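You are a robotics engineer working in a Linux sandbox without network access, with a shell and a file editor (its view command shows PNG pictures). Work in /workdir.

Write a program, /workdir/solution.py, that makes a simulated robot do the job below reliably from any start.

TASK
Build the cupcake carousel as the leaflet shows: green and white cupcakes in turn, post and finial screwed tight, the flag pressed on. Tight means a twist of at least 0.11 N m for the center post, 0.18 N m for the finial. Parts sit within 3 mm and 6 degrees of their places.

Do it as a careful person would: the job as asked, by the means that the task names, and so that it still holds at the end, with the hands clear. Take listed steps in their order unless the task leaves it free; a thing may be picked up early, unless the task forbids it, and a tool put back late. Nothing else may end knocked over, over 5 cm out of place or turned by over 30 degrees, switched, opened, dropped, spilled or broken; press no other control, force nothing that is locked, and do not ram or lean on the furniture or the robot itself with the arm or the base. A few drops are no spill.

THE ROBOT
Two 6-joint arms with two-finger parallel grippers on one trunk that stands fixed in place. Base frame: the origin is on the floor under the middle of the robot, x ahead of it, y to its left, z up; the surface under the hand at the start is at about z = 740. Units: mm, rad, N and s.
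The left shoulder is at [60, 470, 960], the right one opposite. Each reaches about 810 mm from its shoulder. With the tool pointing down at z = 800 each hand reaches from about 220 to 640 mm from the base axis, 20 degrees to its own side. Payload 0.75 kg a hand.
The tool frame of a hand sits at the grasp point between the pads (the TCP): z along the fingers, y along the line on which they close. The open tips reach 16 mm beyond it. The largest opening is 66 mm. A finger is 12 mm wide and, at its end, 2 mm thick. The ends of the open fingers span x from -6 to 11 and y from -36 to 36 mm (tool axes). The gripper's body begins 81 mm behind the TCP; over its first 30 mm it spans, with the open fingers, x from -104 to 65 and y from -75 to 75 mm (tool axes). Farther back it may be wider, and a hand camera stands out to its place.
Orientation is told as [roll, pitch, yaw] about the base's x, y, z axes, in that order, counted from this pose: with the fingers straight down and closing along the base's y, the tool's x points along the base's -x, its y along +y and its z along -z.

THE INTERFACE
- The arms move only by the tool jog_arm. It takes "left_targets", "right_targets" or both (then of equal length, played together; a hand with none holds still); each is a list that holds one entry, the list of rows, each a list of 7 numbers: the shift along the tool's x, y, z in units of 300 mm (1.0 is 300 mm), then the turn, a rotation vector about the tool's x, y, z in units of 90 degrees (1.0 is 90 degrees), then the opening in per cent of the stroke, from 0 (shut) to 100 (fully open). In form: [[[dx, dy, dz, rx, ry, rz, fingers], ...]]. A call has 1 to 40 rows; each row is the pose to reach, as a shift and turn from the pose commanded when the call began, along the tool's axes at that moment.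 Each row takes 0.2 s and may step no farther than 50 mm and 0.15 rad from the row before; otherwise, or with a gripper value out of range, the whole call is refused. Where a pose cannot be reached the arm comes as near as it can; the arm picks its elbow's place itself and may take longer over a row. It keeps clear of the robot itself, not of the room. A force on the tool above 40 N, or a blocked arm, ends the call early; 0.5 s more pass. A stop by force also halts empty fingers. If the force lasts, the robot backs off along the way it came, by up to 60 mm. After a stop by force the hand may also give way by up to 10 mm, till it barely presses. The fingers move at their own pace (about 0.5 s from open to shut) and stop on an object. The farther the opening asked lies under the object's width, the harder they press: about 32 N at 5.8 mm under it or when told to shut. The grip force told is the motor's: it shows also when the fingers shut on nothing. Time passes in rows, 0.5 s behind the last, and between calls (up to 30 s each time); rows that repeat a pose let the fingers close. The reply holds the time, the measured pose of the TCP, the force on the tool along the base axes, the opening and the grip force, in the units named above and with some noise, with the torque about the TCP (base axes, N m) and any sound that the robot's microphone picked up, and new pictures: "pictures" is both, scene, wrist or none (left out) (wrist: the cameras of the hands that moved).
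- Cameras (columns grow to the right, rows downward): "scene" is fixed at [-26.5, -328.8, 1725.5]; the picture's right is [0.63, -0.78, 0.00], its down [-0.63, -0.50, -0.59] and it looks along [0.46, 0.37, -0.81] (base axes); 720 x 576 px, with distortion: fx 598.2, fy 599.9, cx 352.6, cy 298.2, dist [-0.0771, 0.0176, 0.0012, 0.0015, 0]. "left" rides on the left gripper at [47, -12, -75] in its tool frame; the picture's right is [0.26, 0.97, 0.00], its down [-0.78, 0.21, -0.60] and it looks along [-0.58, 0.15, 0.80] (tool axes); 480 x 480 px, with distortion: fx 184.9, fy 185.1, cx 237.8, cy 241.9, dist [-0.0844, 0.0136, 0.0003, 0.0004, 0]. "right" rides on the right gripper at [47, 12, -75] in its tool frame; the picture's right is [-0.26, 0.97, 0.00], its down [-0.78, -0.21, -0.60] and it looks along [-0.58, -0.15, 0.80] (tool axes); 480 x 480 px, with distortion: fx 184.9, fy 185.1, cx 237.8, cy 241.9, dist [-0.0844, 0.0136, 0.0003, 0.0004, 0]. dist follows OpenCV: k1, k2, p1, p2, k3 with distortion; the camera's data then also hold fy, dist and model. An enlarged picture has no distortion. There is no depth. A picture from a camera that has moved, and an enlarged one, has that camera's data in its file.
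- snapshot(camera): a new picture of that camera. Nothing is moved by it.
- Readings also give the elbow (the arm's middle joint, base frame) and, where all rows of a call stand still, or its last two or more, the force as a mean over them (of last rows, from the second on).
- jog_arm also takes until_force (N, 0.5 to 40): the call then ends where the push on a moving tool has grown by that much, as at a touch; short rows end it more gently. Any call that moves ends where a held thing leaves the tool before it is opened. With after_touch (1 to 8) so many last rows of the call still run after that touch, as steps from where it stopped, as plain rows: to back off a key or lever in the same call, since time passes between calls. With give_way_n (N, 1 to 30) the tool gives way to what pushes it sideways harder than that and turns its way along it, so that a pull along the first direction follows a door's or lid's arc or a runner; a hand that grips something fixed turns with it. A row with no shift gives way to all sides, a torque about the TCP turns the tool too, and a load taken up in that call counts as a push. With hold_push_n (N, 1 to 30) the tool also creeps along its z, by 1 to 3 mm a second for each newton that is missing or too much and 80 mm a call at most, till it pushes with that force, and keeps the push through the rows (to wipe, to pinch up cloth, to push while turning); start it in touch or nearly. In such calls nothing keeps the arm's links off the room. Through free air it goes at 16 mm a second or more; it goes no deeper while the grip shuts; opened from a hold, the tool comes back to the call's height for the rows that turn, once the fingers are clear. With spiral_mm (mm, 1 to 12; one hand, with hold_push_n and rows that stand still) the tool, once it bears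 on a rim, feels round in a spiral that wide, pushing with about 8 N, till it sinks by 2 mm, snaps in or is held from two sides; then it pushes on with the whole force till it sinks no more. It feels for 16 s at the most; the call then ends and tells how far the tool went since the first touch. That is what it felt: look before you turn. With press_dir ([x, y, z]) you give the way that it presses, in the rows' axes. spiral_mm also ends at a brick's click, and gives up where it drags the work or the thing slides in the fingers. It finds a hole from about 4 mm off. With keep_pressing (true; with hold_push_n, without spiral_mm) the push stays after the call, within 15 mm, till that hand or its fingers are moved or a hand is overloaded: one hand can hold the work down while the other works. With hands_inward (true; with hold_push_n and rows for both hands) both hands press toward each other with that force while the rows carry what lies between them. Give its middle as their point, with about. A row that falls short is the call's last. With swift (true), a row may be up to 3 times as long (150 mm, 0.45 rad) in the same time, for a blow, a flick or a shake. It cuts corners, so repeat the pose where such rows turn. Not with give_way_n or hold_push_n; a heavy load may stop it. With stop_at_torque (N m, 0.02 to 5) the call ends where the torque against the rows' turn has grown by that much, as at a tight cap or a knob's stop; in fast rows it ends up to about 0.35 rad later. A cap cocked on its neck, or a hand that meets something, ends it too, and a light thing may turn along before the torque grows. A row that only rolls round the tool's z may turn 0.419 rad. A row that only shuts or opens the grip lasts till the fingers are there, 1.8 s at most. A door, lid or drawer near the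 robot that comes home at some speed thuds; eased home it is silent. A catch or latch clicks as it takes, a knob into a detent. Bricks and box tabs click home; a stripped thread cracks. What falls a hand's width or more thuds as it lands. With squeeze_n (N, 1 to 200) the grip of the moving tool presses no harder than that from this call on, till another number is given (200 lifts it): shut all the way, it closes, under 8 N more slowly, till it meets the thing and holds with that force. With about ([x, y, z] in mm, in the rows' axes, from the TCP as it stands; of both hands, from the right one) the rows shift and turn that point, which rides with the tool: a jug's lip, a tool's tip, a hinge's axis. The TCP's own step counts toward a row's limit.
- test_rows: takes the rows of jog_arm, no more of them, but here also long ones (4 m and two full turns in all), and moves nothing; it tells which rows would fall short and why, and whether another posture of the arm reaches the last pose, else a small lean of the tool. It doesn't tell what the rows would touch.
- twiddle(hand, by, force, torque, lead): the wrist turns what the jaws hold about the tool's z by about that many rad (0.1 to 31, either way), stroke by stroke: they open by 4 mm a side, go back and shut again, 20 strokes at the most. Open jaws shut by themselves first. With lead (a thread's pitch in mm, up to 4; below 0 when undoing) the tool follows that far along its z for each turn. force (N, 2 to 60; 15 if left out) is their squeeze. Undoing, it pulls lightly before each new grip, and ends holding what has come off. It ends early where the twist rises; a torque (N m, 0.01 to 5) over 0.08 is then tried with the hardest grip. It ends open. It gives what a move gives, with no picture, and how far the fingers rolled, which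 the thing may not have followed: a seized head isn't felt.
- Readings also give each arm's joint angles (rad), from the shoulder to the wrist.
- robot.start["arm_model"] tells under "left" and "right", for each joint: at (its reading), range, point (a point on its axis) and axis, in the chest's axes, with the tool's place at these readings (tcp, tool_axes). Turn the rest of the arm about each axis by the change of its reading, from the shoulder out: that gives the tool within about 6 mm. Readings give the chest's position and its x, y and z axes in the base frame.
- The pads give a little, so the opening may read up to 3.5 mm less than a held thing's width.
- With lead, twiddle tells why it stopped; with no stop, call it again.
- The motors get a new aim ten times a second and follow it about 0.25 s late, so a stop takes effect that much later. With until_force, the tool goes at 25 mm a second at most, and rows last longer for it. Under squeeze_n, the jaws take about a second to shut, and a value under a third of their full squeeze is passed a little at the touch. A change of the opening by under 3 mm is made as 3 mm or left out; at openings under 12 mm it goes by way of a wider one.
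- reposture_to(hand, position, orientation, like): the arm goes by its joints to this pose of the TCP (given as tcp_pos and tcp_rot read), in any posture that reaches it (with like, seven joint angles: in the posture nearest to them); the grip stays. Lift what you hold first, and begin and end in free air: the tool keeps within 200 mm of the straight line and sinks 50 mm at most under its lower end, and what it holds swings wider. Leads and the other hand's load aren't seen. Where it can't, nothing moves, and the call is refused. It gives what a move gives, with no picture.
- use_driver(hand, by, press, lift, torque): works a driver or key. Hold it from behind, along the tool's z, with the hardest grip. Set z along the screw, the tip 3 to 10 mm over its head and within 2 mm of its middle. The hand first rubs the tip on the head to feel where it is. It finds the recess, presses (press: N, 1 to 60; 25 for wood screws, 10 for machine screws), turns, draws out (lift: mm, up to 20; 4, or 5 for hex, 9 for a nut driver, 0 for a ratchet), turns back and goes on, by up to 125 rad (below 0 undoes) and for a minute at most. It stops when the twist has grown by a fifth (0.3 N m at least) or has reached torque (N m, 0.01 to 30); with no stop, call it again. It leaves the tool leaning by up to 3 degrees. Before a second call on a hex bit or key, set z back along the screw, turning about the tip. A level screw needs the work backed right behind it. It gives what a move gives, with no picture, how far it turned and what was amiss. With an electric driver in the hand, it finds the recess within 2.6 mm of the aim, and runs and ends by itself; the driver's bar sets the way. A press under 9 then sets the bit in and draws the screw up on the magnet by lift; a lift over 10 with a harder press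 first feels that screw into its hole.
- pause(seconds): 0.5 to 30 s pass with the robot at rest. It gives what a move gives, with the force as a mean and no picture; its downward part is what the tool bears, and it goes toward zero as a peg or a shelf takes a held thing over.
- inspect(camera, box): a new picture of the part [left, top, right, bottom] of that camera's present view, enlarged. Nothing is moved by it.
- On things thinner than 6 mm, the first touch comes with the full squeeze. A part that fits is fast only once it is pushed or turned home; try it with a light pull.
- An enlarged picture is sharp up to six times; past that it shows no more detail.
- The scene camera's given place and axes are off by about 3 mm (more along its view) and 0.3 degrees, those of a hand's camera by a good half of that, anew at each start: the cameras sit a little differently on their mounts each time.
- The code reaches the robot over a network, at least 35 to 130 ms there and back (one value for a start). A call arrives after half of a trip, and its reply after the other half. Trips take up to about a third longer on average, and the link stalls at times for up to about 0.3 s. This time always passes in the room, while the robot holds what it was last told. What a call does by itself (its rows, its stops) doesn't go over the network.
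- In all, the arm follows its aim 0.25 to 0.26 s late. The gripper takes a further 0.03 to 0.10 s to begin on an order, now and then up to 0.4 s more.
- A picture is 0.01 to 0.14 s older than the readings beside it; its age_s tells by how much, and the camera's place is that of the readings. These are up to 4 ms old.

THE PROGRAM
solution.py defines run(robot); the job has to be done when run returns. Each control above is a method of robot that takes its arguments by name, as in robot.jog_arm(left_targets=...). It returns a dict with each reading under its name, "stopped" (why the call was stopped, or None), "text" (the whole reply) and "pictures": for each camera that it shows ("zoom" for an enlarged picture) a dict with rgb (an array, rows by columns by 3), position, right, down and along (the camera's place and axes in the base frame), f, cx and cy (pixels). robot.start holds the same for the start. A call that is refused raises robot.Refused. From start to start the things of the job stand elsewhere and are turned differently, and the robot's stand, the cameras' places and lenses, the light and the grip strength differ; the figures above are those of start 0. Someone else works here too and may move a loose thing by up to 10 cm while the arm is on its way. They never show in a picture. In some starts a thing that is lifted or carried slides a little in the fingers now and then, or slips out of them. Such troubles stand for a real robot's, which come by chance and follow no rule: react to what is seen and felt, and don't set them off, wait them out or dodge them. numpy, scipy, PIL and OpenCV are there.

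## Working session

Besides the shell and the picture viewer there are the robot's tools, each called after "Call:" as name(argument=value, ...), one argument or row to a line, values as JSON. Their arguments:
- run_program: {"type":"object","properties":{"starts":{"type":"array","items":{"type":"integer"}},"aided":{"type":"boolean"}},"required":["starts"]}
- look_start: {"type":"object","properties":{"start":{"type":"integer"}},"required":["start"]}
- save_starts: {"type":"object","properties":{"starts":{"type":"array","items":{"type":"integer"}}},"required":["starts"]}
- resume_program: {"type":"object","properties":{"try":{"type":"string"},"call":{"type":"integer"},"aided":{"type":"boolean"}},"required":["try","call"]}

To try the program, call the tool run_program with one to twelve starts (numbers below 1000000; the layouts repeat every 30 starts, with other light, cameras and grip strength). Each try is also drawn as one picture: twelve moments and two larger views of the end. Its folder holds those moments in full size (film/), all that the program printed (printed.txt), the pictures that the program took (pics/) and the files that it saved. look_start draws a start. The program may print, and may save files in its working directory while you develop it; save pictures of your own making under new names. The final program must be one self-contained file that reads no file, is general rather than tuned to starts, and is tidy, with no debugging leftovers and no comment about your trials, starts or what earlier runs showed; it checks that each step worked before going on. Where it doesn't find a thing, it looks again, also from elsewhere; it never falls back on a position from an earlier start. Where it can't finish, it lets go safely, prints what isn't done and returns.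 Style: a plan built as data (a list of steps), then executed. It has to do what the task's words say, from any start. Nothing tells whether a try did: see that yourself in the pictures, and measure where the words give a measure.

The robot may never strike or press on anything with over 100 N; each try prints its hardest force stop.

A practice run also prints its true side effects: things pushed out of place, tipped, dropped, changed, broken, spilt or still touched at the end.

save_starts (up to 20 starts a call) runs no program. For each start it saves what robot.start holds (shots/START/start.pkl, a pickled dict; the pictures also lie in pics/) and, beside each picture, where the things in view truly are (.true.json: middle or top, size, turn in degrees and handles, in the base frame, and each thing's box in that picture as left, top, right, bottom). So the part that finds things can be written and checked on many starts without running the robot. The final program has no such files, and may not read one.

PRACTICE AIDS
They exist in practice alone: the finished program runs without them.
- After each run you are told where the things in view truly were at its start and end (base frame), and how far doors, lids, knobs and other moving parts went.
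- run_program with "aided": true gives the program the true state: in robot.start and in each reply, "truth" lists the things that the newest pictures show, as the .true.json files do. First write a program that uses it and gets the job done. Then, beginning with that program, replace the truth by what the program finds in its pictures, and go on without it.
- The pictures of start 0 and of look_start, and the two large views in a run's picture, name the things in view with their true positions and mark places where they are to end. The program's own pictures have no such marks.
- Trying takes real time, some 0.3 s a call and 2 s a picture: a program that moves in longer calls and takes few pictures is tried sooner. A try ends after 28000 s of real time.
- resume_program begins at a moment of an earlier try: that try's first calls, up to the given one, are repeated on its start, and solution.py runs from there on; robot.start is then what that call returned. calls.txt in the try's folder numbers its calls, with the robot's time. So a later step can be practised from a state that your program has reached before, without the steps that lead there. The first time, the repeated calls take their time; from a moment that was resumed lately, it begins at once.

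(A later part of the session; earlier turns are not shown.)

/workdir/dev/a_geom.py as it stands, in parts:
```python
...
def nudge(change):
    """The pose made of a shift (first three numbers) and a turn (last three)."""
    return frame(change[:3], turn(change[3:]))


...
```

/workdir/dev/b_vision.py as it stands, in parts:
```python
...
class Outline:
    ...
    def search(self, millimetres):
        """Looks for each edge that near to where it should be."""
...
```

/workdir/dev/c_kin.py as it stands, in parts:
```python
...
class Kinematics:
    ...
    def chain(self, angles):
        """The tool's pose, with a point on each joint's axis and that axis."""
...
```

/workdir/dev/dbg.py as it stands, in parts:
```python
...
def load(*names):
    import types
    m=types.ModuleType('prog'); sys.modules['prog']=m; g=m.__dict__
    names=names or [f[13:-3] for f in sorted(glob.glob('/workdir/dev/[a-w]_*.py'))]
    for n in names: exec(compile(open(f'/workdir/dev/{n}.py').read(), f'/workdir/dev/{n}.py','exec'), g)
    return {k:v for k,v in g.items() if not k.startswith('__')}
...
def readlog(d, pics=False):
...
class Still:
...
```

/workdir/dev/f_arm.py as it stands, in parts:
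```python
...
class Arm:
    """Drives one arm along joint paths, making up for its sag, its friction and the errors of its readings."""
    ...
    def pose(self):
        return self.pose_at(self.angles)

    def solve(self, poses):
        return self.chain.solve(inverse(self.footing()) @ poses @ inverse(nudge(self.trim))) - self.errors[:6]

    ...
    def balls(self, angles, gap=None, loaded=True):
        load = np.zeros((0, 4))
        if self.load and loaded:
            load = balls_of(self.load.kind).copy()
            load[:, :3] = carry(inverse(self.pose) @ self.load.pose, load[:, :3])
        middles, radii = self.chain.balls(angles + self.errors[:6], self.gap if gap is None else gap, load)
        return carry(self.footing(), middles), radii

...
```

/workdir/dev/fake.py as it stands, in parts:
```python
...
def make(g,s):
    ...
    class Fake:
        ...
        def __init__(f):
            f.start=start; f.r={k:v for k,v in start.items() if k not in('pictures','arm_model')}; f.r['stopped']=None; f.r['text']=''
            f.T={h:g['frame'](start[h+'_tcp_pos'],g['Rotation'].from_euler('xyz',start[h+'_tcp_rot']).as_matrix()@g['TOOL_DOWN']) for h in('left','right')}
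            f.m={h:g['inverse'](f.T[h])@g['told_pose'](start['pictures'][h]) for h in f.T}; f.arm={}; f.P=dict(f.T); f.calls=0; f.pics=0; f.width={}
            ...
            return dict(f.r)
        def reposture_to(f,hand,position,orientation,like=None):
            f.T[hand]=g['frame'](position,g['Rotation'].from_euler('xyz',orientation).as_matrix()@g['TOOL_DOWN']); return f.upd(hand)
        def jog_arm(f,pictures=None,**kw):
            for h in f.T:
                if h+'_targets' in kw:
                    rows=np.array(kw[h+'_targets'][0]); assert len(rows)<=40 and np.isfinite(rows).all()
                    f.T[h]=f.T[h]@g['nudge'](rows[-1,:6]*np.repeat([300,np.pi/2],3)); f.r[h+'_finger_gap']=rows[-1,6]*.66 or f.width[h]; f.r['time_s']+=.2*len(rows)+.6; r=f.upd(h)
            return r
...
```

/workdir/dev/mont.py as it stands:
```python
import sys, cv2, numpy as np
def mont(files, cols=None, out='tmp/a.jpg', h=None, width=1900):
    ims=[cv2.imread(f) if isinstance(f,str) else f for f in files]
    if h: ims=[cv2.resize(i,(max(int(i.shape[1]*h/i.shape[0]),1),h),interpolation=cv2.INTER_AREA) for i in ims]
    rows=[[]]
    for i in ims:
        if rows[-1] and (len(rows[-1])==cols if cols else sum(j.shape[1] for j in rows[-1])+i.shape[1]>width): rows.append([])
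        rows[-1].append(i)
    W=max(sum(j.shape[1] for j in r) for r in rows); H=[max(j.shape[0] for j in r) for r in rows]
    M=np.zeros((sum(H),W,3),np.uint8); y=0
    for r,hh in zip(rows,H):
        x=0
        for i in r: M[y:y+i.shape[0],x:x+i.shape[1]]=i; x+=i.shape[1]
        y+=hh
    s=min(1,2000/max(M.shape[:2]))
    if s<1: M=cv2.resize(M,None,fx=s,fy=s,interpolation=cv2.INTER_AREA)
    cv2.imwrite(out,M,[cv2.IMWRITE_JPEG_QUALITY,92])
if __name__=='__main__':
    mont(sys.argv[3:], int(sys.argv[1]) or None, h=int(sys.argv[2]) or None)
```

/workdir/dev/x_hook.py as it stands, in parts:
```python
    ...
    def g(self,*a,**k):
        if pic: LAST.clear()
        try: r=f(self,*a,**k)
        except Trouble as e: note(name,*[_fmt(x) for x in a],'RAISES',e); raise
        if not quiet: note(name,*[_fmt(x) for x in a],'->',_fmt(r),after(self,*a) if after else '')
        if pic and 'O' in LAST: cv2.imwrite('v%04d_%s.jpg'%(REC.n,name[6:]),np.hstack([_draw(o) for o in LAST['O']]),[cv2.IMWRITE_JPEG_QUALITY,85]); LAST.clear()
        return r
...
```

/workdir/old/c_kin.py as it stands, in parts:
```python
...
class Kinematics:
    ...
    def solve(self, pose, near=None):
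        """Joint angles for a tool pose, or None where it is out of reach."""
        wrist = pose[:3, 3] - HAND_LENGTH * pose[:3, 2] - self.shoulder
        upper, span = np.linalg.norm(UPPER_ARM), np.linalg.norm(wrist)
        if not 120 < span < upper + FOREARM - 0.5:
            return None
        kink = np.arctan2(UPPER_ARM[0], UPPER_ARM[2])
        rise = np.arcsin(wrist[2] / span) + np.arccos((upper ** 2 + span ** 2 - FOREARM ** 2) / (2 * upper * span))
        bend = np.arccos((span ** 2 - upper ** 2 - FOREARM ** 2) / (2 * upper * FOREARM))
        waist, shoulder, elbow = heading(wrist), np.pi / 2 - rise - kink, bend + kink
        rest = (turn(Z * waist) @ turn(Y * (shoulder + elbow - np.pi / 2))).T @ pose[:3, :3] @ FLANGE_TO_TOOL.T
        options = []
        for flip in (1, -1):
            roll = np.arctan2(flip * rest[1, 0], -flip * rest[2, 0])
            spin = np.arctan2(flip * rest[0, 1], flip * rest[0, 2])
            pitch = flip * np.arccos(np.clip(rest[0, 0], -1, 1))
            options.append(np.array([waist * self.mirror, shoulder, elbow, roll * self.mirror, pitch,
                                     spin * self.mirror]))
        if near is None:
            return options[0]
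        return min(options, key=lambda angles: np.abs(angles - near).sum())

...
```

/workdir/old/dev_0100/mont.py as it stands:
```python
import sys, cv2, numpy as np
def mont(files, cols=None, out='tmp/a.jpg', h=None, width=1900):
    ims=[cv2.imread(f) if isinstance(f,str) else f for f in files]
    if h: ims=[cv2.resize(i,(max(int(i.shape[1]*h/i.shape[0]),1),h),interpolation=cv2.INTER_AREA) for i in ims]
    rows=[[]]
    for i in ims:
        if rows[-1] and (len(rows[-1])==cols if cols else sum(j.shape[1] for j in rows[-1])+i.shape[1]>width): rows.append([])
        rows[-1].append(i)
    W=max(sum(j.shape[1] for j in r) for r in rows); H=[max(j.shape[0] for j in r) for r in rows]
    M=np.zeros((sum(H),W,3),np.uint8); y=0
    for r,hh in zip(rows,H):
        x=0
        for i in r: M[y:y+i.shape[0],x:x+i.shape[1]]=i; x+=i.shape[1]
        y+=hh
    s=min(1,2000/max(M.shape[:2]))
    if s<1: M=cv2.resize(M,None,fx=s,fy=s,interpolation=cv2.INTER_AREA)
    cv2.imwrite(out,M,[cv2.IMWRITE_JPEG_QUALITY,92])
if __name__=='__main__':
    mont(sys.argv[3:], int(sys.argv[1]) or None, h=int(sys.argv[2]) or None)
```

View /workdir/tmp/a.jpg

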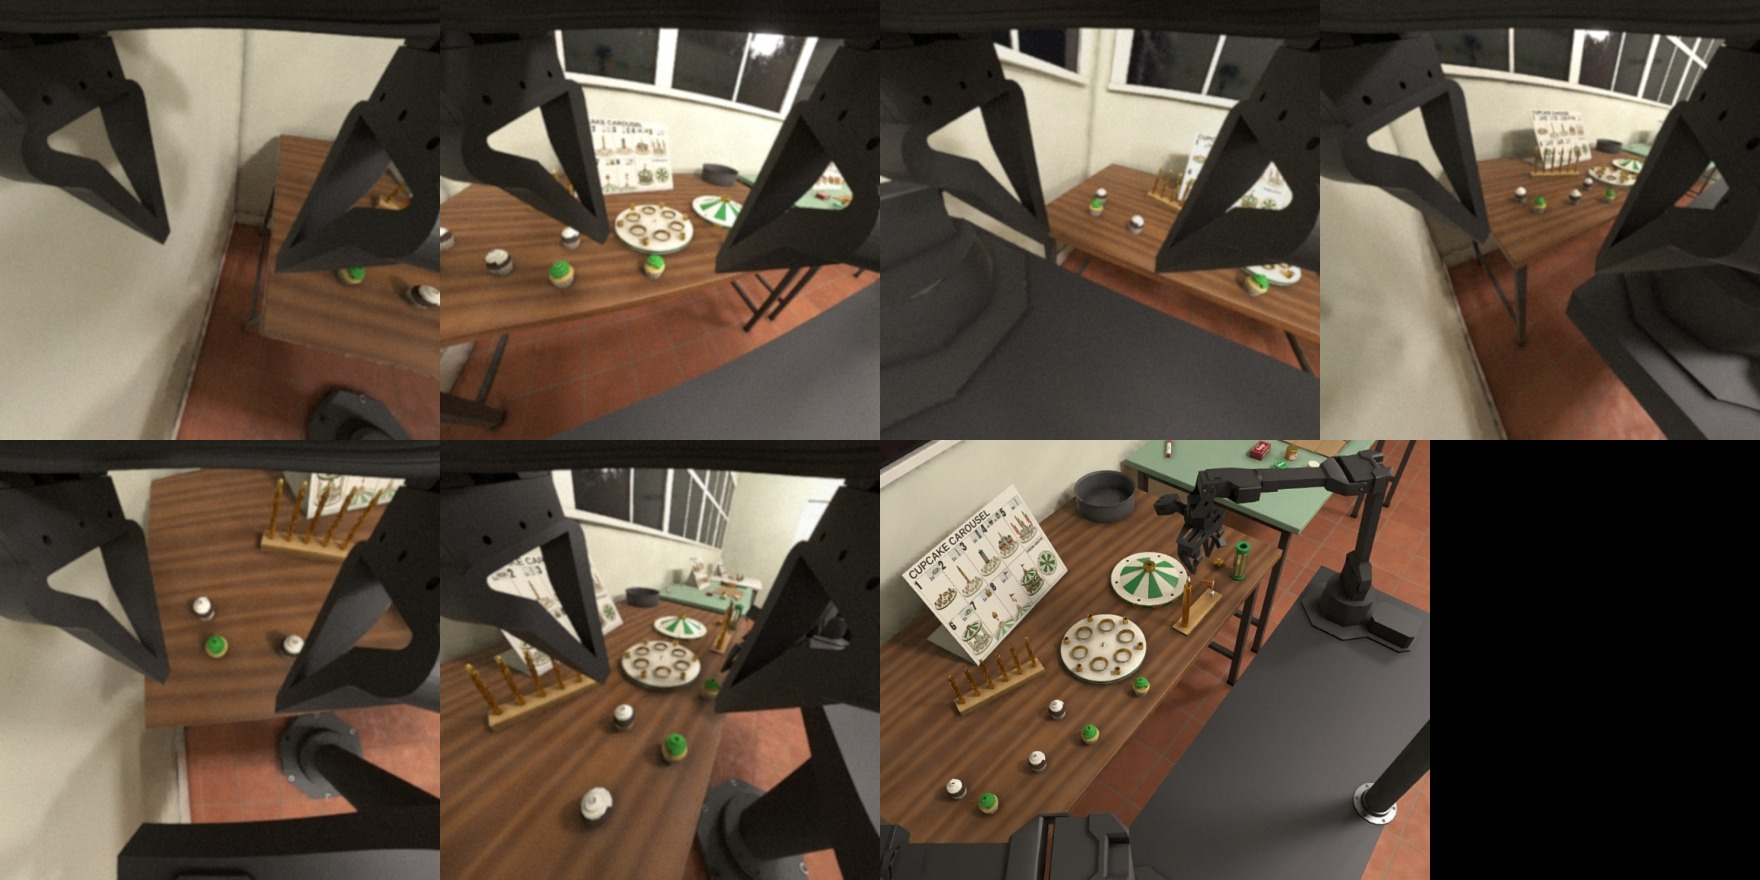

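```bash
cd /workdir && grep -n "home_in" runs/010_start11/note.txt | tail -3; cat dev/b_vision.py
```

```text
58:[188 316s r467 c25] home_in T[ 391.7 -199.8  764.2] lean-45 -> 27.87 
65:[222 389s r546 c39] home_in T[ 402.8 -200.6  755. ] lean-29 -> 28.24 
72:[254 458s r610 c48] home_in T[ 392.1 -196.5  763.2] lean-45 -> 27.66 


# ---------------------------------------------------------------- pictures and outlines

BRASS, WHITE, GREEN, STEEL, HOLE, CAKE, DARK, ORANGE, WOOD, MIRROR, NOTHING = range(11)


class Shape:
    """Turned pieces (x, y, material, [(radius, height), ...]) and marks drawn on them, true to so many mm."""

    def __init__(self, pieces, marks=np.zeros((0, 10)), roughness=0.25):
        faces, rims = [], []
        for x, y, material, profile in pieces:
            profile = np.array(profile, float)
            steps = np.diff(profile, axis=0)
            normals = unit(np.c_[steps[:, 1], -steps[:, 0]])
            for (r0, z0), (r1, z1) in zip(profile, profile[1:]):
                faces.append((x, y, r0, z0, r1, z1 + 0.01 * (z1 == z0), material))
            for k in range(1, len(profile) - 1):
                rims.append((x, y, *profile[k], *normals[k - 1], *normals[k], material))
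        self.faces, self.rims, self.marks, self.roughness = np.array(faces), np.array(rims), marks, roughness
        self.middle = Z * (self.faces[:, 3].min() + self.faces[:, 3].max()) / 2
        self.radius = np.hypot(self.faces[:, 2].max(), np.ptp(self.faces[:, 3]) / 2)

    def cast(self, eye, rays):
        """Distance and material of the first surface along each unit ray."""
        x, y, r0, z0, r1, z1, material = self.faces.T
        slope = (r1 - r0) / (z1 - z0)
        ex, ey, er = eye[0] - x, eye[1] - y, r0 + slope * (eye[2] - z0)
        dx, dy, dz = rays.T[:, :, None]
        a = dx * dx + dy * dy - (slope * dz) ** 2
        b = dx * ex + dy * ey - slope * dz * er
        square = b * b - a * (ex * ex + ey * ey - er * er)
        root = np.sqrt(np.maximum(square, 0))
        nearest = np.full(a.shape, np.inf)
        for distance in ((-b - root) / a, (-b + root) / a):
            z = eye[2] + distance * dz
            hit = (square > 0) & (distance > 0) & ((z - z0) * (z - z1) <= 0)
            nearest = np.where(hit, np.minimum(nearest, distance), nearest)
        distance = nearest.min(1)
        return distance, np.where(np.isfinite(distance), material[nearest.argmin(1)], NOTHING)

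    def outline(self, eye, spacing):
        """Rows of point, tangent, outward direction and material along the silhouette, so many rad apart."""
        def spread(table, spans, middles, least):
            counts = np.clip(np.round(spans / (spacing * length(middles - eye))), least, 150).astype(int)
            owner = np.repeat(np.arange(len(table)), counts)
            return table[owner].T, (np.arange(len(owner)) - (np.cumsum(counts) - counts)[owner] + 0.5) / counts[owner]

        walls = self.faces[self.faces[:, 5] > self.faces[:, 3]]
        (x, y, r0, z0, r1, z1, material), share = spread(walls, length(walls[:, 4:6] - walls[:, 2:4]),
                                                         walls[:, [0, 1, 3]], 0)
        axis = np.c_[x, y, z0]
        cosine = (r0 + (eye[2] - z0) * (r1 - r0) / (z1 - z0)) / length((eye - axis)[:, :2])
        rows = [self.marks[::max(1, int(spacing * length(eye)))]]
        for side in (-1, 1):
            out = level(heading(eye - axis) + side * np.arccos(np.clip(cosine, -1, 1)))
            up = out * (r1 - r0)[:, None] + np.outer(z1 - z0, Z)
            normal = out * (z1 - z0)[:, None] - np.outer(r1 - r0, Z)
            rows.append(np.c_[axis + out * r0[:, None] + up * share[:, None], unit(up), unit(normal),
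                              material][np.abs(cosine) < 1])
        (x, y, r, z, out0, up0, out1, up1, material), share = spread(self.rims, 2 * np.pi * self.rims[:, 2],
                                                                     self.rims[:, [0, 1, 3]], 8)
        out = level(2 * np.pi * share)
        points = np.c_[x, y, z] + out * r[:, None]
        below, above = out * out0[:, None] + np.outer(up0, Z), out * out1[:, None] + np.outer(up1, Z)
        seen = ((eye - points) * below).sum(1) * ((eye - points) * above).sum(1) < 0
        rows = np.vstack(rows + [np.c_[points, np.cross(Z, out), unit(below + above), material][seen]])
        return rows[rows[:, 9] != MIRROR]


def ramp(values, low, high):
    return np.clip((values - low) / (high - low), 0, 1)


class View:
    """A picture, its camera model, and maps of how much each pixel looks like a material."""

    def __init__(self, picture, camera):
        self.camera, self.angles, self.change = camera, camera.arm.angles if camera.arm else None, np.zeros(6)
        self.focal = np.array([picture["f"], picture.get("fy", picture["f"])])
        self.centre = np.array([picture["cx"], picture["cy"]])
        self.distortion = np.array(picture.get("dist", np.zeros(5)), float)
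        self.size = np.array(picture["rgb"].shape[1::-1])
        self.rgb = cv2.GaussianBlur(np.uint8(picture["rgb"]), (0, 0), 0.8)
        self.open = np.pad(np.ones(self.size[::-1] - 8, np.uint8), 4)
        self.maps = {}

    @property
    def pose(self):
        return self.camera.pose_at(self.angles) @ nudge(self.change)

    def freedom(self, shift, tilt):
        """How far its pose may be off, as an unknown of a fit."""
        return self.change, [shift] * 3 + [tilt] * 3

    def map(self, material, absolute=False):
        """In thousandths: a map that falls across a material's edge or, if absolute, is 1 on it and else 0."""
        if (material, absolute) not in self.maps:
            red, green, blue = cv2.split(np.log(self.rgb / np.float32(self.camera.tint) + 4))
            warm, leafy, yellow = red - blue, green - red, green - blue
            falling = {
                BRASS: lambda: np.minimum(warm, 1.8) + 0.5 * np.minimum(leafy + 0.3, 0),
                WHITE: lambda: 0.7 * blue - 0.6 * np.abs(warm) - 0.6 * np.abs(leafy),
                GREEN: lambda: 1.2 * np.clip(leafy, -0.1, 0.9),
                STEEL: lambda: -np.abs(warm),
                HOLE: lambda: -0.7 * green,
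                CAKE: lambda: 0.6 * green + yellow,
                DARK: lambda: -0.7 * green,
                ORANGE: lambda: 0.5 * warm - leafy,
            }
            showing = {
                BRASS: lambda: ramp(yellow, 0.45, 0.75) * ramp(leafy, 0.15, 0) * ramp(leafy, -0.9, -0.65),
                WHITE: lambda: ramp(np.abs(warm) + np.abs(leafy), 0.45, 0.25) * ramp(green, 4.4, 4.8),
                GREEN: lambda: ramp(leafy, 0.2, 0.5),
                ORANGE: lambda: ramp(leafy, -0.45, -0.7) * ramp(warm, 0.9, 1.3),
                WOOD: lambda: ramp(warm, 0.2, 0.35) * ramp(leafy, -0.05, -0.15) * ramp(yellow, 0.7, 0.5),
            }
            self.maps[material, absolute] = np.int16(1000 * (showing if absolute else falling)[material]())
        return self.maps[material, absolute]

    def pixels(self, points):
        """Pixels of points given in the camera's own axes."""
        flat = np.clip(points[..., :2] / np.maximum(points[..., 2:], 1.0), -9, 9)
        if self.distortion.any():
            k1, k2, p1, p2, _ = self.distortion
            x, y = flat[..., 0], flat[..., 1]
            r2 = x * x + y * y
            gain = 1 + k1 * r2 + k2 * r2 * r2
            flat = np.stack([x * gain + 2 * p1 * x * y + p2 * (r2 + 2 * x * x),
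                             y * gain + p1 * (r2 + 2 * y * y) + 2 * p2 * x * y], -1)
        return flat * self.focal + self.centre

    def project(self, points):
        return self.pixels(carry(inverse(self.pose), points))

    def sharpness(self, point):
        """Pixels for each mm at a point; 0 if it is hidden."""
        return self.sees(self.project([point]))[0] * self.focal[0] / length(point - self.pose[:3, 3])

    def mask(self, body, image=None):
        """Leaves out the pixels in which the hull of these points shows."""
        local = carry(inverse(self.pose), body)
        local = local[local[:, 2] > 6]
        if len(local) > 2:
            flat = local[:, :2] / local[:, 2:]
            flat /= np.maximum(length(flat) / 4, 1)[:, None]
            hull = cv2.convexHull(np.float32(flat))[:, 0]
            border = np.linspace(hull, np.roll(hull, -1, 0), 6, axis=1).reshape(-1, 2)
            outline = np.int32(self.pixels(100 * np.c_[border, np.ones(len(border))]))
            cv2.fillPoly(self.open if image is None else image, [outline], 0)

    def sees(self, pixels, image=None):
        column, row = np.clip(pixels, 0, self.size - 1).astype(int).T
        return (self.open if image is None else image)[row, column].T > 0

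    @staticmethod
    def sample(image, pixels):
        count = pixels.size // 2
        grid = np.resize(np.float32(pixels), (count // 1000 + 1, 1000, 2))
        values = cv2.remap(image, grid, None, cv2.INTER_LINEAR, borderMode=cv2.BORDER_REPLICATE)
        return np.float32(values.reshape(-1, *image.shape[2:])[:count].reshape(pixels.shape[:-1] + image.shape[2:]))


class Outline:
    """The edges that a shape should show in a view, and where the picture has them."""

    def __init__(self, view, shape, pose, others=()):
        self.view = view
        eye = inverse(pose)[:3, 3]
        rows = shape.outline(eye, (6 if shape.radius > 100 else 4) / view.focal[0])
        points = carry(pose, rows[:, :3])
        rows = rows[(points[:, 2] > 8) & view.sees(view.pixels(points))]
        rays = rows[:, :3] - eye
        across = unit(np.cross(rays, rows[:, 3:6]))
        across *= np.sign((across * rows[:, 6:9]).sum(1))[:, None]
        scale, keep = view.focal[0] / length(rays), np.ones(len(rows), bool)
        for gap in (1.0, 3.5):
            beside = unit(rays + across * (gap / scale)[:, None]) @ pose[:3, :3].T
            for other, other_pose in [(shape, pose), *others]:
                middle = carry(other_pose, other.middle)
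                near = np.flatnonzero(keep & (length(np.cross(beside, middle)) < other.radius))
                if len(near):
                    back = inverse(other_pose)
                    depth, material = other.cast(back[:3, 3], beside[near] @ back[:3, :3].T)
                    keep[near] = (material != rows[near, 9]) & (depth > length(rays[near]) - 3 * gap / scale[near] - 1.5)
        self.points, self.material, self.scale = rows[keep, :3], rows[keep, 9].astype(int), scale[keep]
        self.pixels = view.pixels(carry(pose, self.points))
        motion = np.stack([view.pixels(carry(pose, self.points + 0.01 * axis)) - self.pixels for axis in (X, Y, Z)], 1)
        self.normals = unit(np.einsum("na,nab->nb", rows[keep, 3:6], motion))[:, ::-1] * [1, -1]
        self.normals *= np.sign(np.einsum("na,nab,nb->n", across[keep], motion, self.normals))[:, None]
        gradient = np.einsum("nab,nb->na", motion, self.normals) / 0.01
        self.jacobian = np.c_[gradient, np.cross(self.points, gradient)]
        self.noise = np.hypot(0.7, shape.roughness * self.scale)
        self.misses = self.weight = np.zeros(len(self.points))
        self.reach = 3

    def search(self, millimetres):
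        """Looks for each edge that near to where it should be."""
        if not len(self.points):
            return
        view = self.view
        self.reach = reach = int(np.clip(millimetres * np.median(self.scale), 3, 40))
        offsets = np.arange(-reach - 4, reach + 5.0)
        lines = self.pixels[:, None] + offsets[:, None] * self.normals[:, None]
        strips = np.array([lines + side * self.normals[:, None, ::-1] * [1, -1] for side in (-1.5, 0, 1.5)])
        looks = np.zeros(strips.shape[1:3])
        for material in np.unique(self.material):
            own = self.material == material
            looks[own] = view.sample(view.map(material), strips[:, own]).mean(0) / 1000
        drop = (looks[:, 2:-6] + looks[:, 3:-5] - looks[:, 5:-3] - looks[:, 6:-2]) / 2
        best = (np.minimum(drop, 0.4 + 0.3 * drop) * np.exp(-0.5 * (offsets[4:-4] / (reach + 1.0)) ** 2)).argmax(1)
        rows = np.arange(len(best))
        near = view.sample(view.rgb, strips[:, rows[:, None], best[:, None] + np.arange(1, 8)]).mean(0)
        outer, contrast = near[:, -1] / view.camera.tint, (near[:, 0] - near[:, -1]) / view.camera.tint
        share = ((near / view.camera.tint - outer[:, None]) * contrast[:, None]).sum(2) / ((contrast ** 2).sum(1)[:, None] + 1)
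        self.misses = -offsets[best + 4] - np.clip(np.clip(share, 0, 1).sum(1) - 3.5, -1.5, 1.5)
        on_robot = (outer.max(1) < 62) & (outer.max(1) + 6 < 1.3 * (outer.min(1) + 6))
        self.weight = ramp(drop[rows, best], 0.08, 0.28) * ~on_robot

    def matched(self):
        return float((self.weight * (np.abs(self.misses) < 2 * self.noise)).sum())

    def best_slide(self, reach):
        """The shift in the picture, of so many pixels at most, that fits the edges best."""
        step = max(1.0, reach / 14)
        grid = np.arange(-reach, reach + 0.1, step)
        slides = np.array(list(itertools.product(grid, grid)))
        total = -1e-3 * length(slides)
        for material in np.unique(self.material):
            own = np.flatnonzero(self.material == material)
            looks = cv2.GaussianBlur(self.view.map(material), (0, 0), 0.6 * step)
            pixels, gap = self.pixels[own] + slides[:, None], (1.5 + 0.6 * step) * self.normals[own]
            drop = self.view.sample(looks, pixels - gap) - self.view.sample(looks, pixels + gap)
            total += np.clip(drop / 1000, -0.3, 0.5).sum(1)
        return slides[total.argmax()]


def fit(views, parts, unknowns, reaches, others=()):
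    """Lays the parts' outlines on the views' edges by changing the unknowns in place.

    An unknown is a vector that the poses depend on, with its likely size. The outlines are searched within each
    reach (mm) in turn. Returns them, by view and part.
    """
    sizes = np.concatenate([size for _, size in unknowns]).astype(float)
    free = np.flatnonzero(sizes)
    values = np.concatenate([vector for vector, _ in unknowns])

    def poses_at(values, things):
        for (vector, _), piece in zip(unknowns, np.split(values, np.cumsum([len(v) for v, _ in unknowns]))):
            vector[:] = piece
        return np.array([inverse(view.pose) for view in views])[:, None] @ np.array([thing.pose for thing in things])

    def effect(index):
        step = back @ poses_at(values + 1e-3 * sizes * (np.arange(len(sizes)) == index), parts)
        return 1e3 * step[..., [0, 1, 2, 2, 0, 1], [3, 3, 3, 1, 2, 0]]

    back = np.linalg.inv(poses_at(values, parts))
    effects = np.stack([effect(index) for index in free], -1)
    things = list(parts) + [other for other in others if other not in parts]
    for reach in reaches:
        outlines = np.empty((len(views), len(parts)), object)
        for row, poses in enumerate(poses_at(values, things)):
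            placed = [(thing.kind.shape, pose) for thing, pose in zip(things, poses)]
            for column in range(len(parts)):
                outline = outlines[row, column] = Outline(views[row], *placed[column],
                                                          placed[:column] + placed[column + 1:])
                outline.search(reach)
        for strictness in (1, 2, 4):
            curvature, slope, jacobians = np.eye(len(free)), values[free] / sizes[free], []
            for outline, effect_on in zip(outlines.flat, effects.reshape(-1, 6, len(free))):
                tolerance = np.maximum(outline.reach / strictness, 1.2 * outline.noise)
                weight = outline.weight / (1 + (outline.misses / tolerance) ** 2) ** 2
                weight /= np.maximum(outline.noise, outline.reach / 4) ** 2 * (1 + outline.weight.sum() / 40)
                jacobians.append(outline.jacobian @ effect_on)
                curvature += (jacobians[-1].T * weight) @ jacobians[-1]
                slope += (jacobians[-1].T * weight) @ outline.misses
            step = -np.linalg.solve(curvature, slope)
            values[free] += step * sizes[free]
            for outline, jacobian in zip(outlines.flat, jacobians):
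                outline.misses = outline.misses + jacobian @ step
    poses_at(values, parts)
    return outlines


def agreement(outlines):
    """The share of the outlines' points that lie on edges of the pictures."""
    return sum(outline.matched() for outline in outlines) / (sum(len(outline.points) for outline in outlines) + 12)
```

```bash
cd /workdir && cat > tmp/t1.py <<'E'
import sys; sys.path.insert(0,'dev')
from dbg import *
globals().update(load())
for d in sorted(glob.glob('runs/010*')):
    L=readlog(d,pics=True); arms={s:Arm(Still(L),s) for s in ('left','right')}
    for k,e in enumerate(L):
        for l in e['rep'].get('text','').split('\n'):
            if 'out of reach' in l and 'row 1:' not in l:
                sd='left' if 'left_targets' in e['kw'] else 'right'; arm=arms[sd]
                P=arm.chain.pose(L[k-1]['aims'][sd=='right'][0]); print(d[-7:],e['n'],l[55:])
                import re; n=int(re.search(r'\(row (\d+)',l).group(1))
                for r in e['kw'][sd+'_targets'][0][n-2:n]:
                    T=P@nudge(np.array(r[:6])*np.repeat([300,np.pi/2],3)); q=arm.chain.solve(T); m,ra=arm.chain.balls(q,66)
                    print('   ',T[:3,3],q,'wrist',arm.chain.chain(q)[1][4],'minx',m[(m[:,0]-ra).argmin()],(m[:,0]-ra).min().round(),'minz',(m[:,2]-ra).min().round())
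                o='left' if sd=='right' else 'right'; print('    other',e['rep'][o+'_tcp_pos'])
L=readlog('runs/010_start18',pics=True)
def ray(p,uv):
    K=np.array([[p['f'],0,p['cx']],[0,p.get('fy',p['f']),p['cy']],[0,0,1]]); x=cv2.undistortPoints(np.float32([[uv]]),K,np.array(p['dist']))[0,0]
    return np.array(p['position']),np.array(p['right'])*x[0]+np.array(p['down'])*x[1]+np.array(p['along'])
def at(p,uv,z): o,d=ray(p,uv); return o+d*(z-o[2])/d[2]
p=L[0]['rep']['pictures']['left']; f=lambda x,y:(479-x*480/440,479-y*480/440)
print('wall floor line',[at(p,f(*uv),0).round() for uv in ((180,430),(210,310),(235,225))],'table left',[at(p,f(*uv),740).round() for uv in ((262,335),(282,137))])
p=L[0]['rep']['pictures']['scene']; g=lambda x,y:((x-880)*576/440,(y-440)*576/440)
for z in (740,770,800): print(z,'platform edge',[at(p,g(*uv),z).round() for uv in ((1322,567),(1090,850))],'mast',at(p,g(1375,803),z).round(),'arm base',at(p,g(1345,612),z).round(), 'table front',[at(p,g(*uv),740).round() for uv in ((1275,545),(1060,810))])
E
python3 tmp/t1.py
```

```text
start11 72 an: row 24 (row 24: the arm would meet the robot's body; short by 11.0 mm and 0.035 rad)
    [202.7   24.78 846.45] [ 1.52  0.55  1.71 -0.99  0.78  1.85] wrist [ 82.75 -30.99 996.11] minx [  70.7  -263.47 1185.34] 29.0 minz 828.0
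    [197.9   32.66 833.52] [ 1.53  0.58  1.7  -1.04  0.74  1.89] wrist [ 79.35 -29.25 981.89] minx [  69.4  -255.88 1178.2 ] 27.0 minz 815.0
    other [343.1, -95.6, 926.1]
start11 91 an: row 5 (row 5: the arm would meet the robot's body; short by 6.0 mm and 0.017 rad)
    [189.32  90.87 824.89] [ 1.57  0.83  1.25 -0.85  1.02  1.82] wrist [ 61.58  53.91 973.93] minx [  60.79 -208.7  1118.97] 19.0 minz 806.0
    [185.69  97.85 820.68] [ 1.57  0.87  1.18 -0.83  1.06  1.81] wrist [ 57.91  64.28 970.5 ] minx [ 58.09  18.96 993.88] 16.0 minz 802.0
    other [435.8, 111.3, 944.3]
_start3 71 an: row 24 (row 24: the arm would meet the robot's body; short by 12.0 mm and 0.0 rad)
    [186.12  89.41 851.32] [ 1.57  0.79  1.22 -0.8   1.08  1.78] wrist [  59.36   56.15 1002.07] minx [  59.42    9.98 1023.74] 17.0 minz 833.0
    [188.2   96.67 837.28] [ 1.57  0.84  1.18 -0.81  1.07  1.78] wrist [ 61.43  63.39 988.02] minx [  60.7  -207.49 1116.95] 19.0 minz 819.0
    other [334.1, -90.9, 919.4]
_start5 414 an: row 5 (row 5: the arm would meet the robot's body; short by 9.0 mm and 0.0 rad)
    [202.85  70.74 852.06] [ 1.54  0.65  1.53 -1.05  0.82  1.71] wrist [ 73.89   4.74 989.59] minx [  66.71 -240.56 1162.14] 25.0 minz 834.0
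    [190.87  48.81 850.15] [ 1.57  0.6   1.65 -1.09  0.81  1.8 ] wrist [ 62.3  -17.4  987.94] minx [  61.11 -252.17 1174.7 ] 19.0 minz 833.0
    other [610.5, 311.4, 880.6]
wall floor line [array([-115.,  737.,    0.]), array([406., 752.,   0.]), array([1020.,  737.,    0.])] table left [array([324., 595., 740.]), array([1012.,  594.,  740.])]
740 platform edge [array([ 196., -706.,  740.]), array([238., 390., 740.])] mast [-219.  -56.  740.] arm base [  62. -566.  740.] table front [array([ 364., -714.,  740.]), array([347., 361., 740.])]
770 platform edge [array([ 189., -670.,  770.]), array([230., 396., 770.])] mast [-215.  -38.  770.] arm base [  59. -534.  770.] table front [array([ 364., -714.,  740.]), array([347., 361., 740.])]
800 platform edge [array([ 182., -634.,  800.]), array([222., 401., 800.])] mast [-210.  -20.  800.] arm base [  56. -502.  800.] table front [array([ 364., -714.,  740.]), array([347., 361., 740.])]
```

```bash
cd /workdir && cat > tmp/t2.py <<'E'
import sys; sys.path.insert(0,'dev')
from dbg import *
ims=[]
for s in (18,13,19,10):
    j=json.load(open(f'shots/{s}/pics/000_scene.json')); im=cv2.imread(f'shots/{s}/pics/000_scene.png')
    im=np.clip(im*1.5,0,255).astype(np.uint8)
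    R=np.array([j['right'],j['down'],j['along']]); K=np.array([[j['f'],0,j['cx']],[0,j.get('fy',j['f']),j['cy']],[0,0,1]])
    def pr(P):
        Q=(np.array(P,float)-j['position'])@R.T; return cv2.projectPoints(Q,np.zeros(3),np.zeros(3),K,np.array(j['dist']))[0][:,0]
    for x,c in ((160,(0,0,255)),(200,(0,255,0))):
        for p in pr([(x,y,830) for y in range(-600,601,50)]): cv2.circle(im,tuple(int(v) for v in p),1,c,-1)
    for p in pr([(x,y,830) for y in (-600,600) for x in range(-200,200,50)]+[(60,-470,830),(60,470,830),(0,0,830),(-200,0,830)]): cv2.circle(im,tuple(int(v) for v in p),2,(255,255,0),-1)
    ims.append(im)
mont(ims,cols=2)
E
python3 tmp/t2.py
```

```text
(no output)
```

View /workdir/tmp/a.jpg

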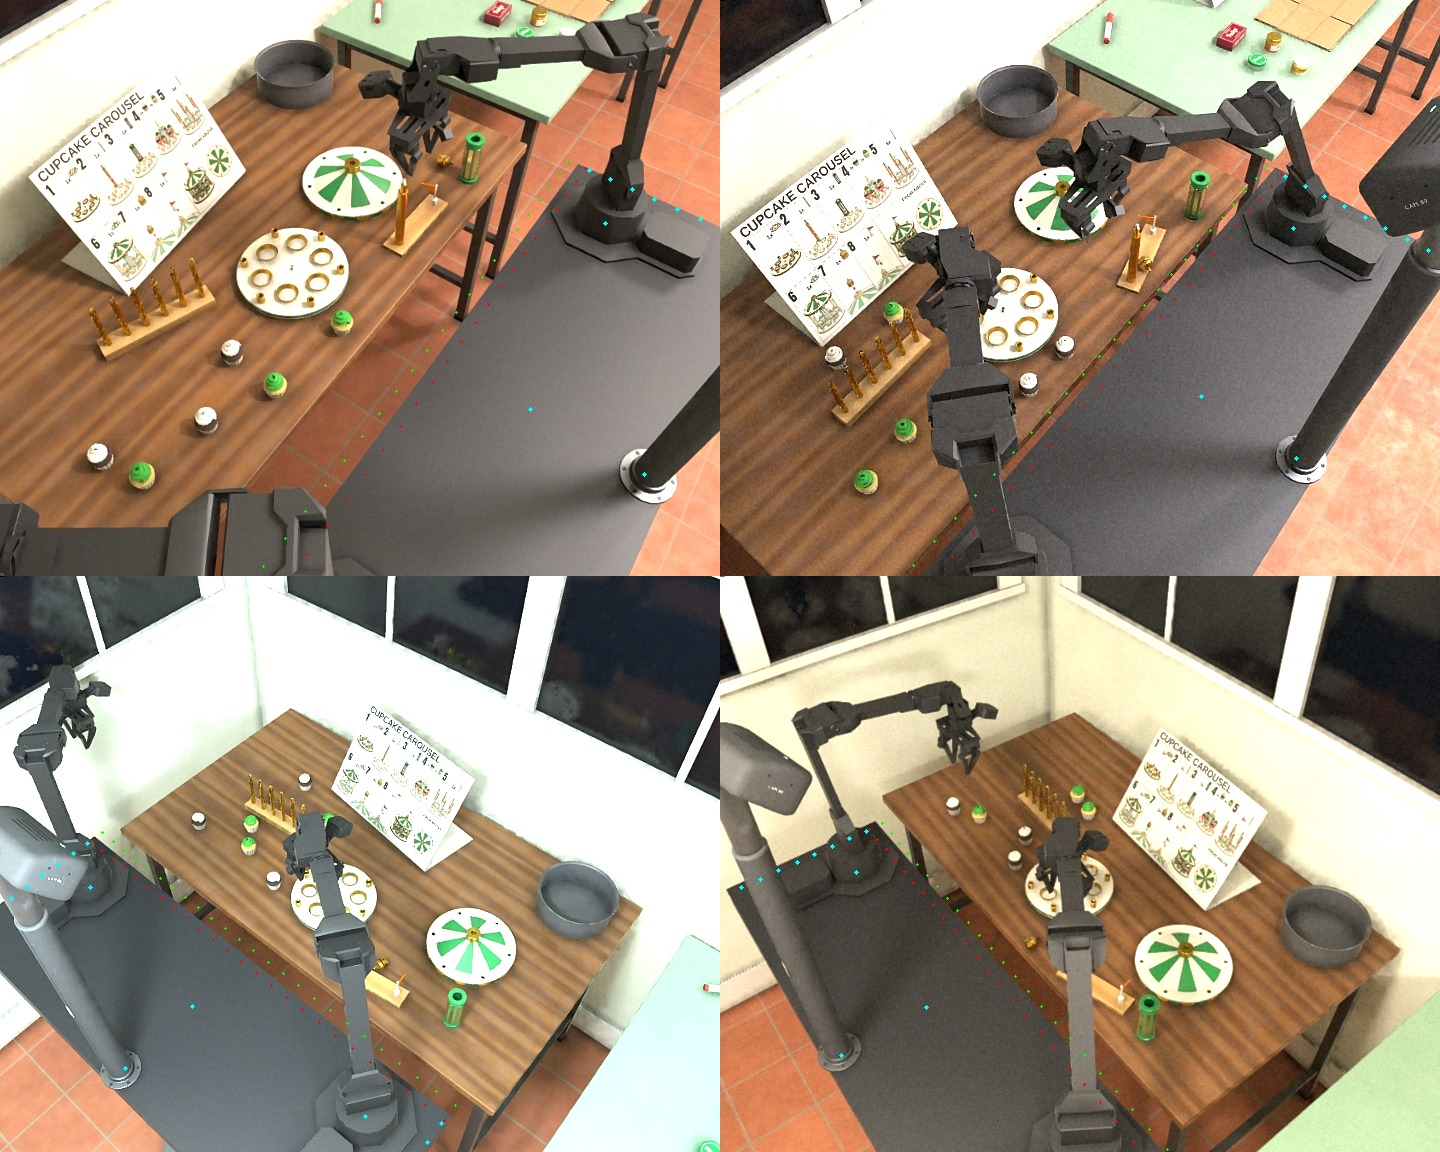

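```bash
cd /workdir && cat > tmp/t1.py <<'E'
import sys,re; sys.path.insert(0,'dev')
from dbg import *
globals().update(load())
for d in sorted(glob.glob('runs/010*')):
    L=readlog(d,pics=True); arms={s:Arm(Still(L),s) for s in ('left','right')}; ok=[]; bad=set()
    for k,e in enumerate(L):
        if e['name']!='jog_arm': continue
        sd='left' if 'left_targets' in e['kw'] else 'right'; arm=arms[sd]
        if sd in bad: continue
        P=arm.chain.pose(L[k-1]['aims'][sd=='right'][0]); R=np.array(e['kw'][sd+'_targets'][0])
        q=arm.chain.solve(np.array([P@nudge(r[:6]*np.repeat([300,np.pi/2],3)) for r in R])); m,ra=arm.chain.balls(q,R[-1,6]*.66)
        a,b=m[...,0]-175,m[...,2]-830; c=(np.hypot(np.maximum(a,0),np.maximum(b,0))-ra); 
        t=e['rep']['text']
        if 'out of reach' in t: n=int(re.search(r'\(row (\d+)',t).group(1)); print(d[-7:],'FAIL',c.min(1)[n-3:n].round(),m[n-1,c[n-1].argmin()].round(),re.search('short by.*',t).group()); bad.add(sd)
        else: ok.append(c.min().round())
    print(d[-7:],sorted(ok)[:6])
E
python3 tmp/t1.py; python3 dev/mont.py 2 330 runs/010_start0/v0246_part.jpg runs/010_start0/v0254_grip.jpg runs/010_start0/v0257_seat.jpg runs/010_start0/v0270_seat.jpg runs/010_start13/v0263_seat.jpg runs/010_start13/v0281_seat.jpg runs/010_start1/v0189_seat.jpg runs/010_start1/v0241_seat.jpg
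```

```text
_start0 [np.float64(106.0), np.float64(116.0), np.float64(124.0), np.float64(131.0), np.float64(139.0), np.float64(140.0)]
_start1 [np.float64(39.0), np.float64(40.0), np.float64(42.0), np.float64(43.0), np.float64(44.0), np.float64(46.0)]
start11 FAIL [30. 12. -1.] [172.  61. 832.] short by 11.0 mm and 0.035 rad)
start11 [np.float64(139.0), np.float64(139.0), np.float64(140.0), np.float64(141.0), np.float64(142.0), np.float64(143.0)]
start13 [np.float64(77.0), np.float64(97.0), np.float64(99.0), np.float64(103.0), np.float64(104.0), np.float64(104.0)]
start18 [np.float64(68.0), np.float64(71.0), np.float64(73.0), np.float64(76.0), np.float64(77.0), np.float64(77.0)]
_start2 [np.float64(139.0), np.float64(140.0), np.float64(140.0), np.float64(141.0), np.float64(141.0), np.float64(141.0)]
_start3 FAIL [28. 11.  2.] [179. 132. 830.] short by 12.0 mm and 0.0 rad)
_start3 [np.float64(138.0), np.float64(139.0), np.float64(141.0), np.float64(142.0), np.float64(142.0), np.float64(145.0)]
_start5 FAIL [18. 12.  5.] [179.  81. 834.] short by 9.0 mm and 0.0 rad)
_start5 [np.float64(19.0), np.float64(138.0), np.float64(140.0), np.float64(141.0), np.float64(141.0), np.float64(142.0)]
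```

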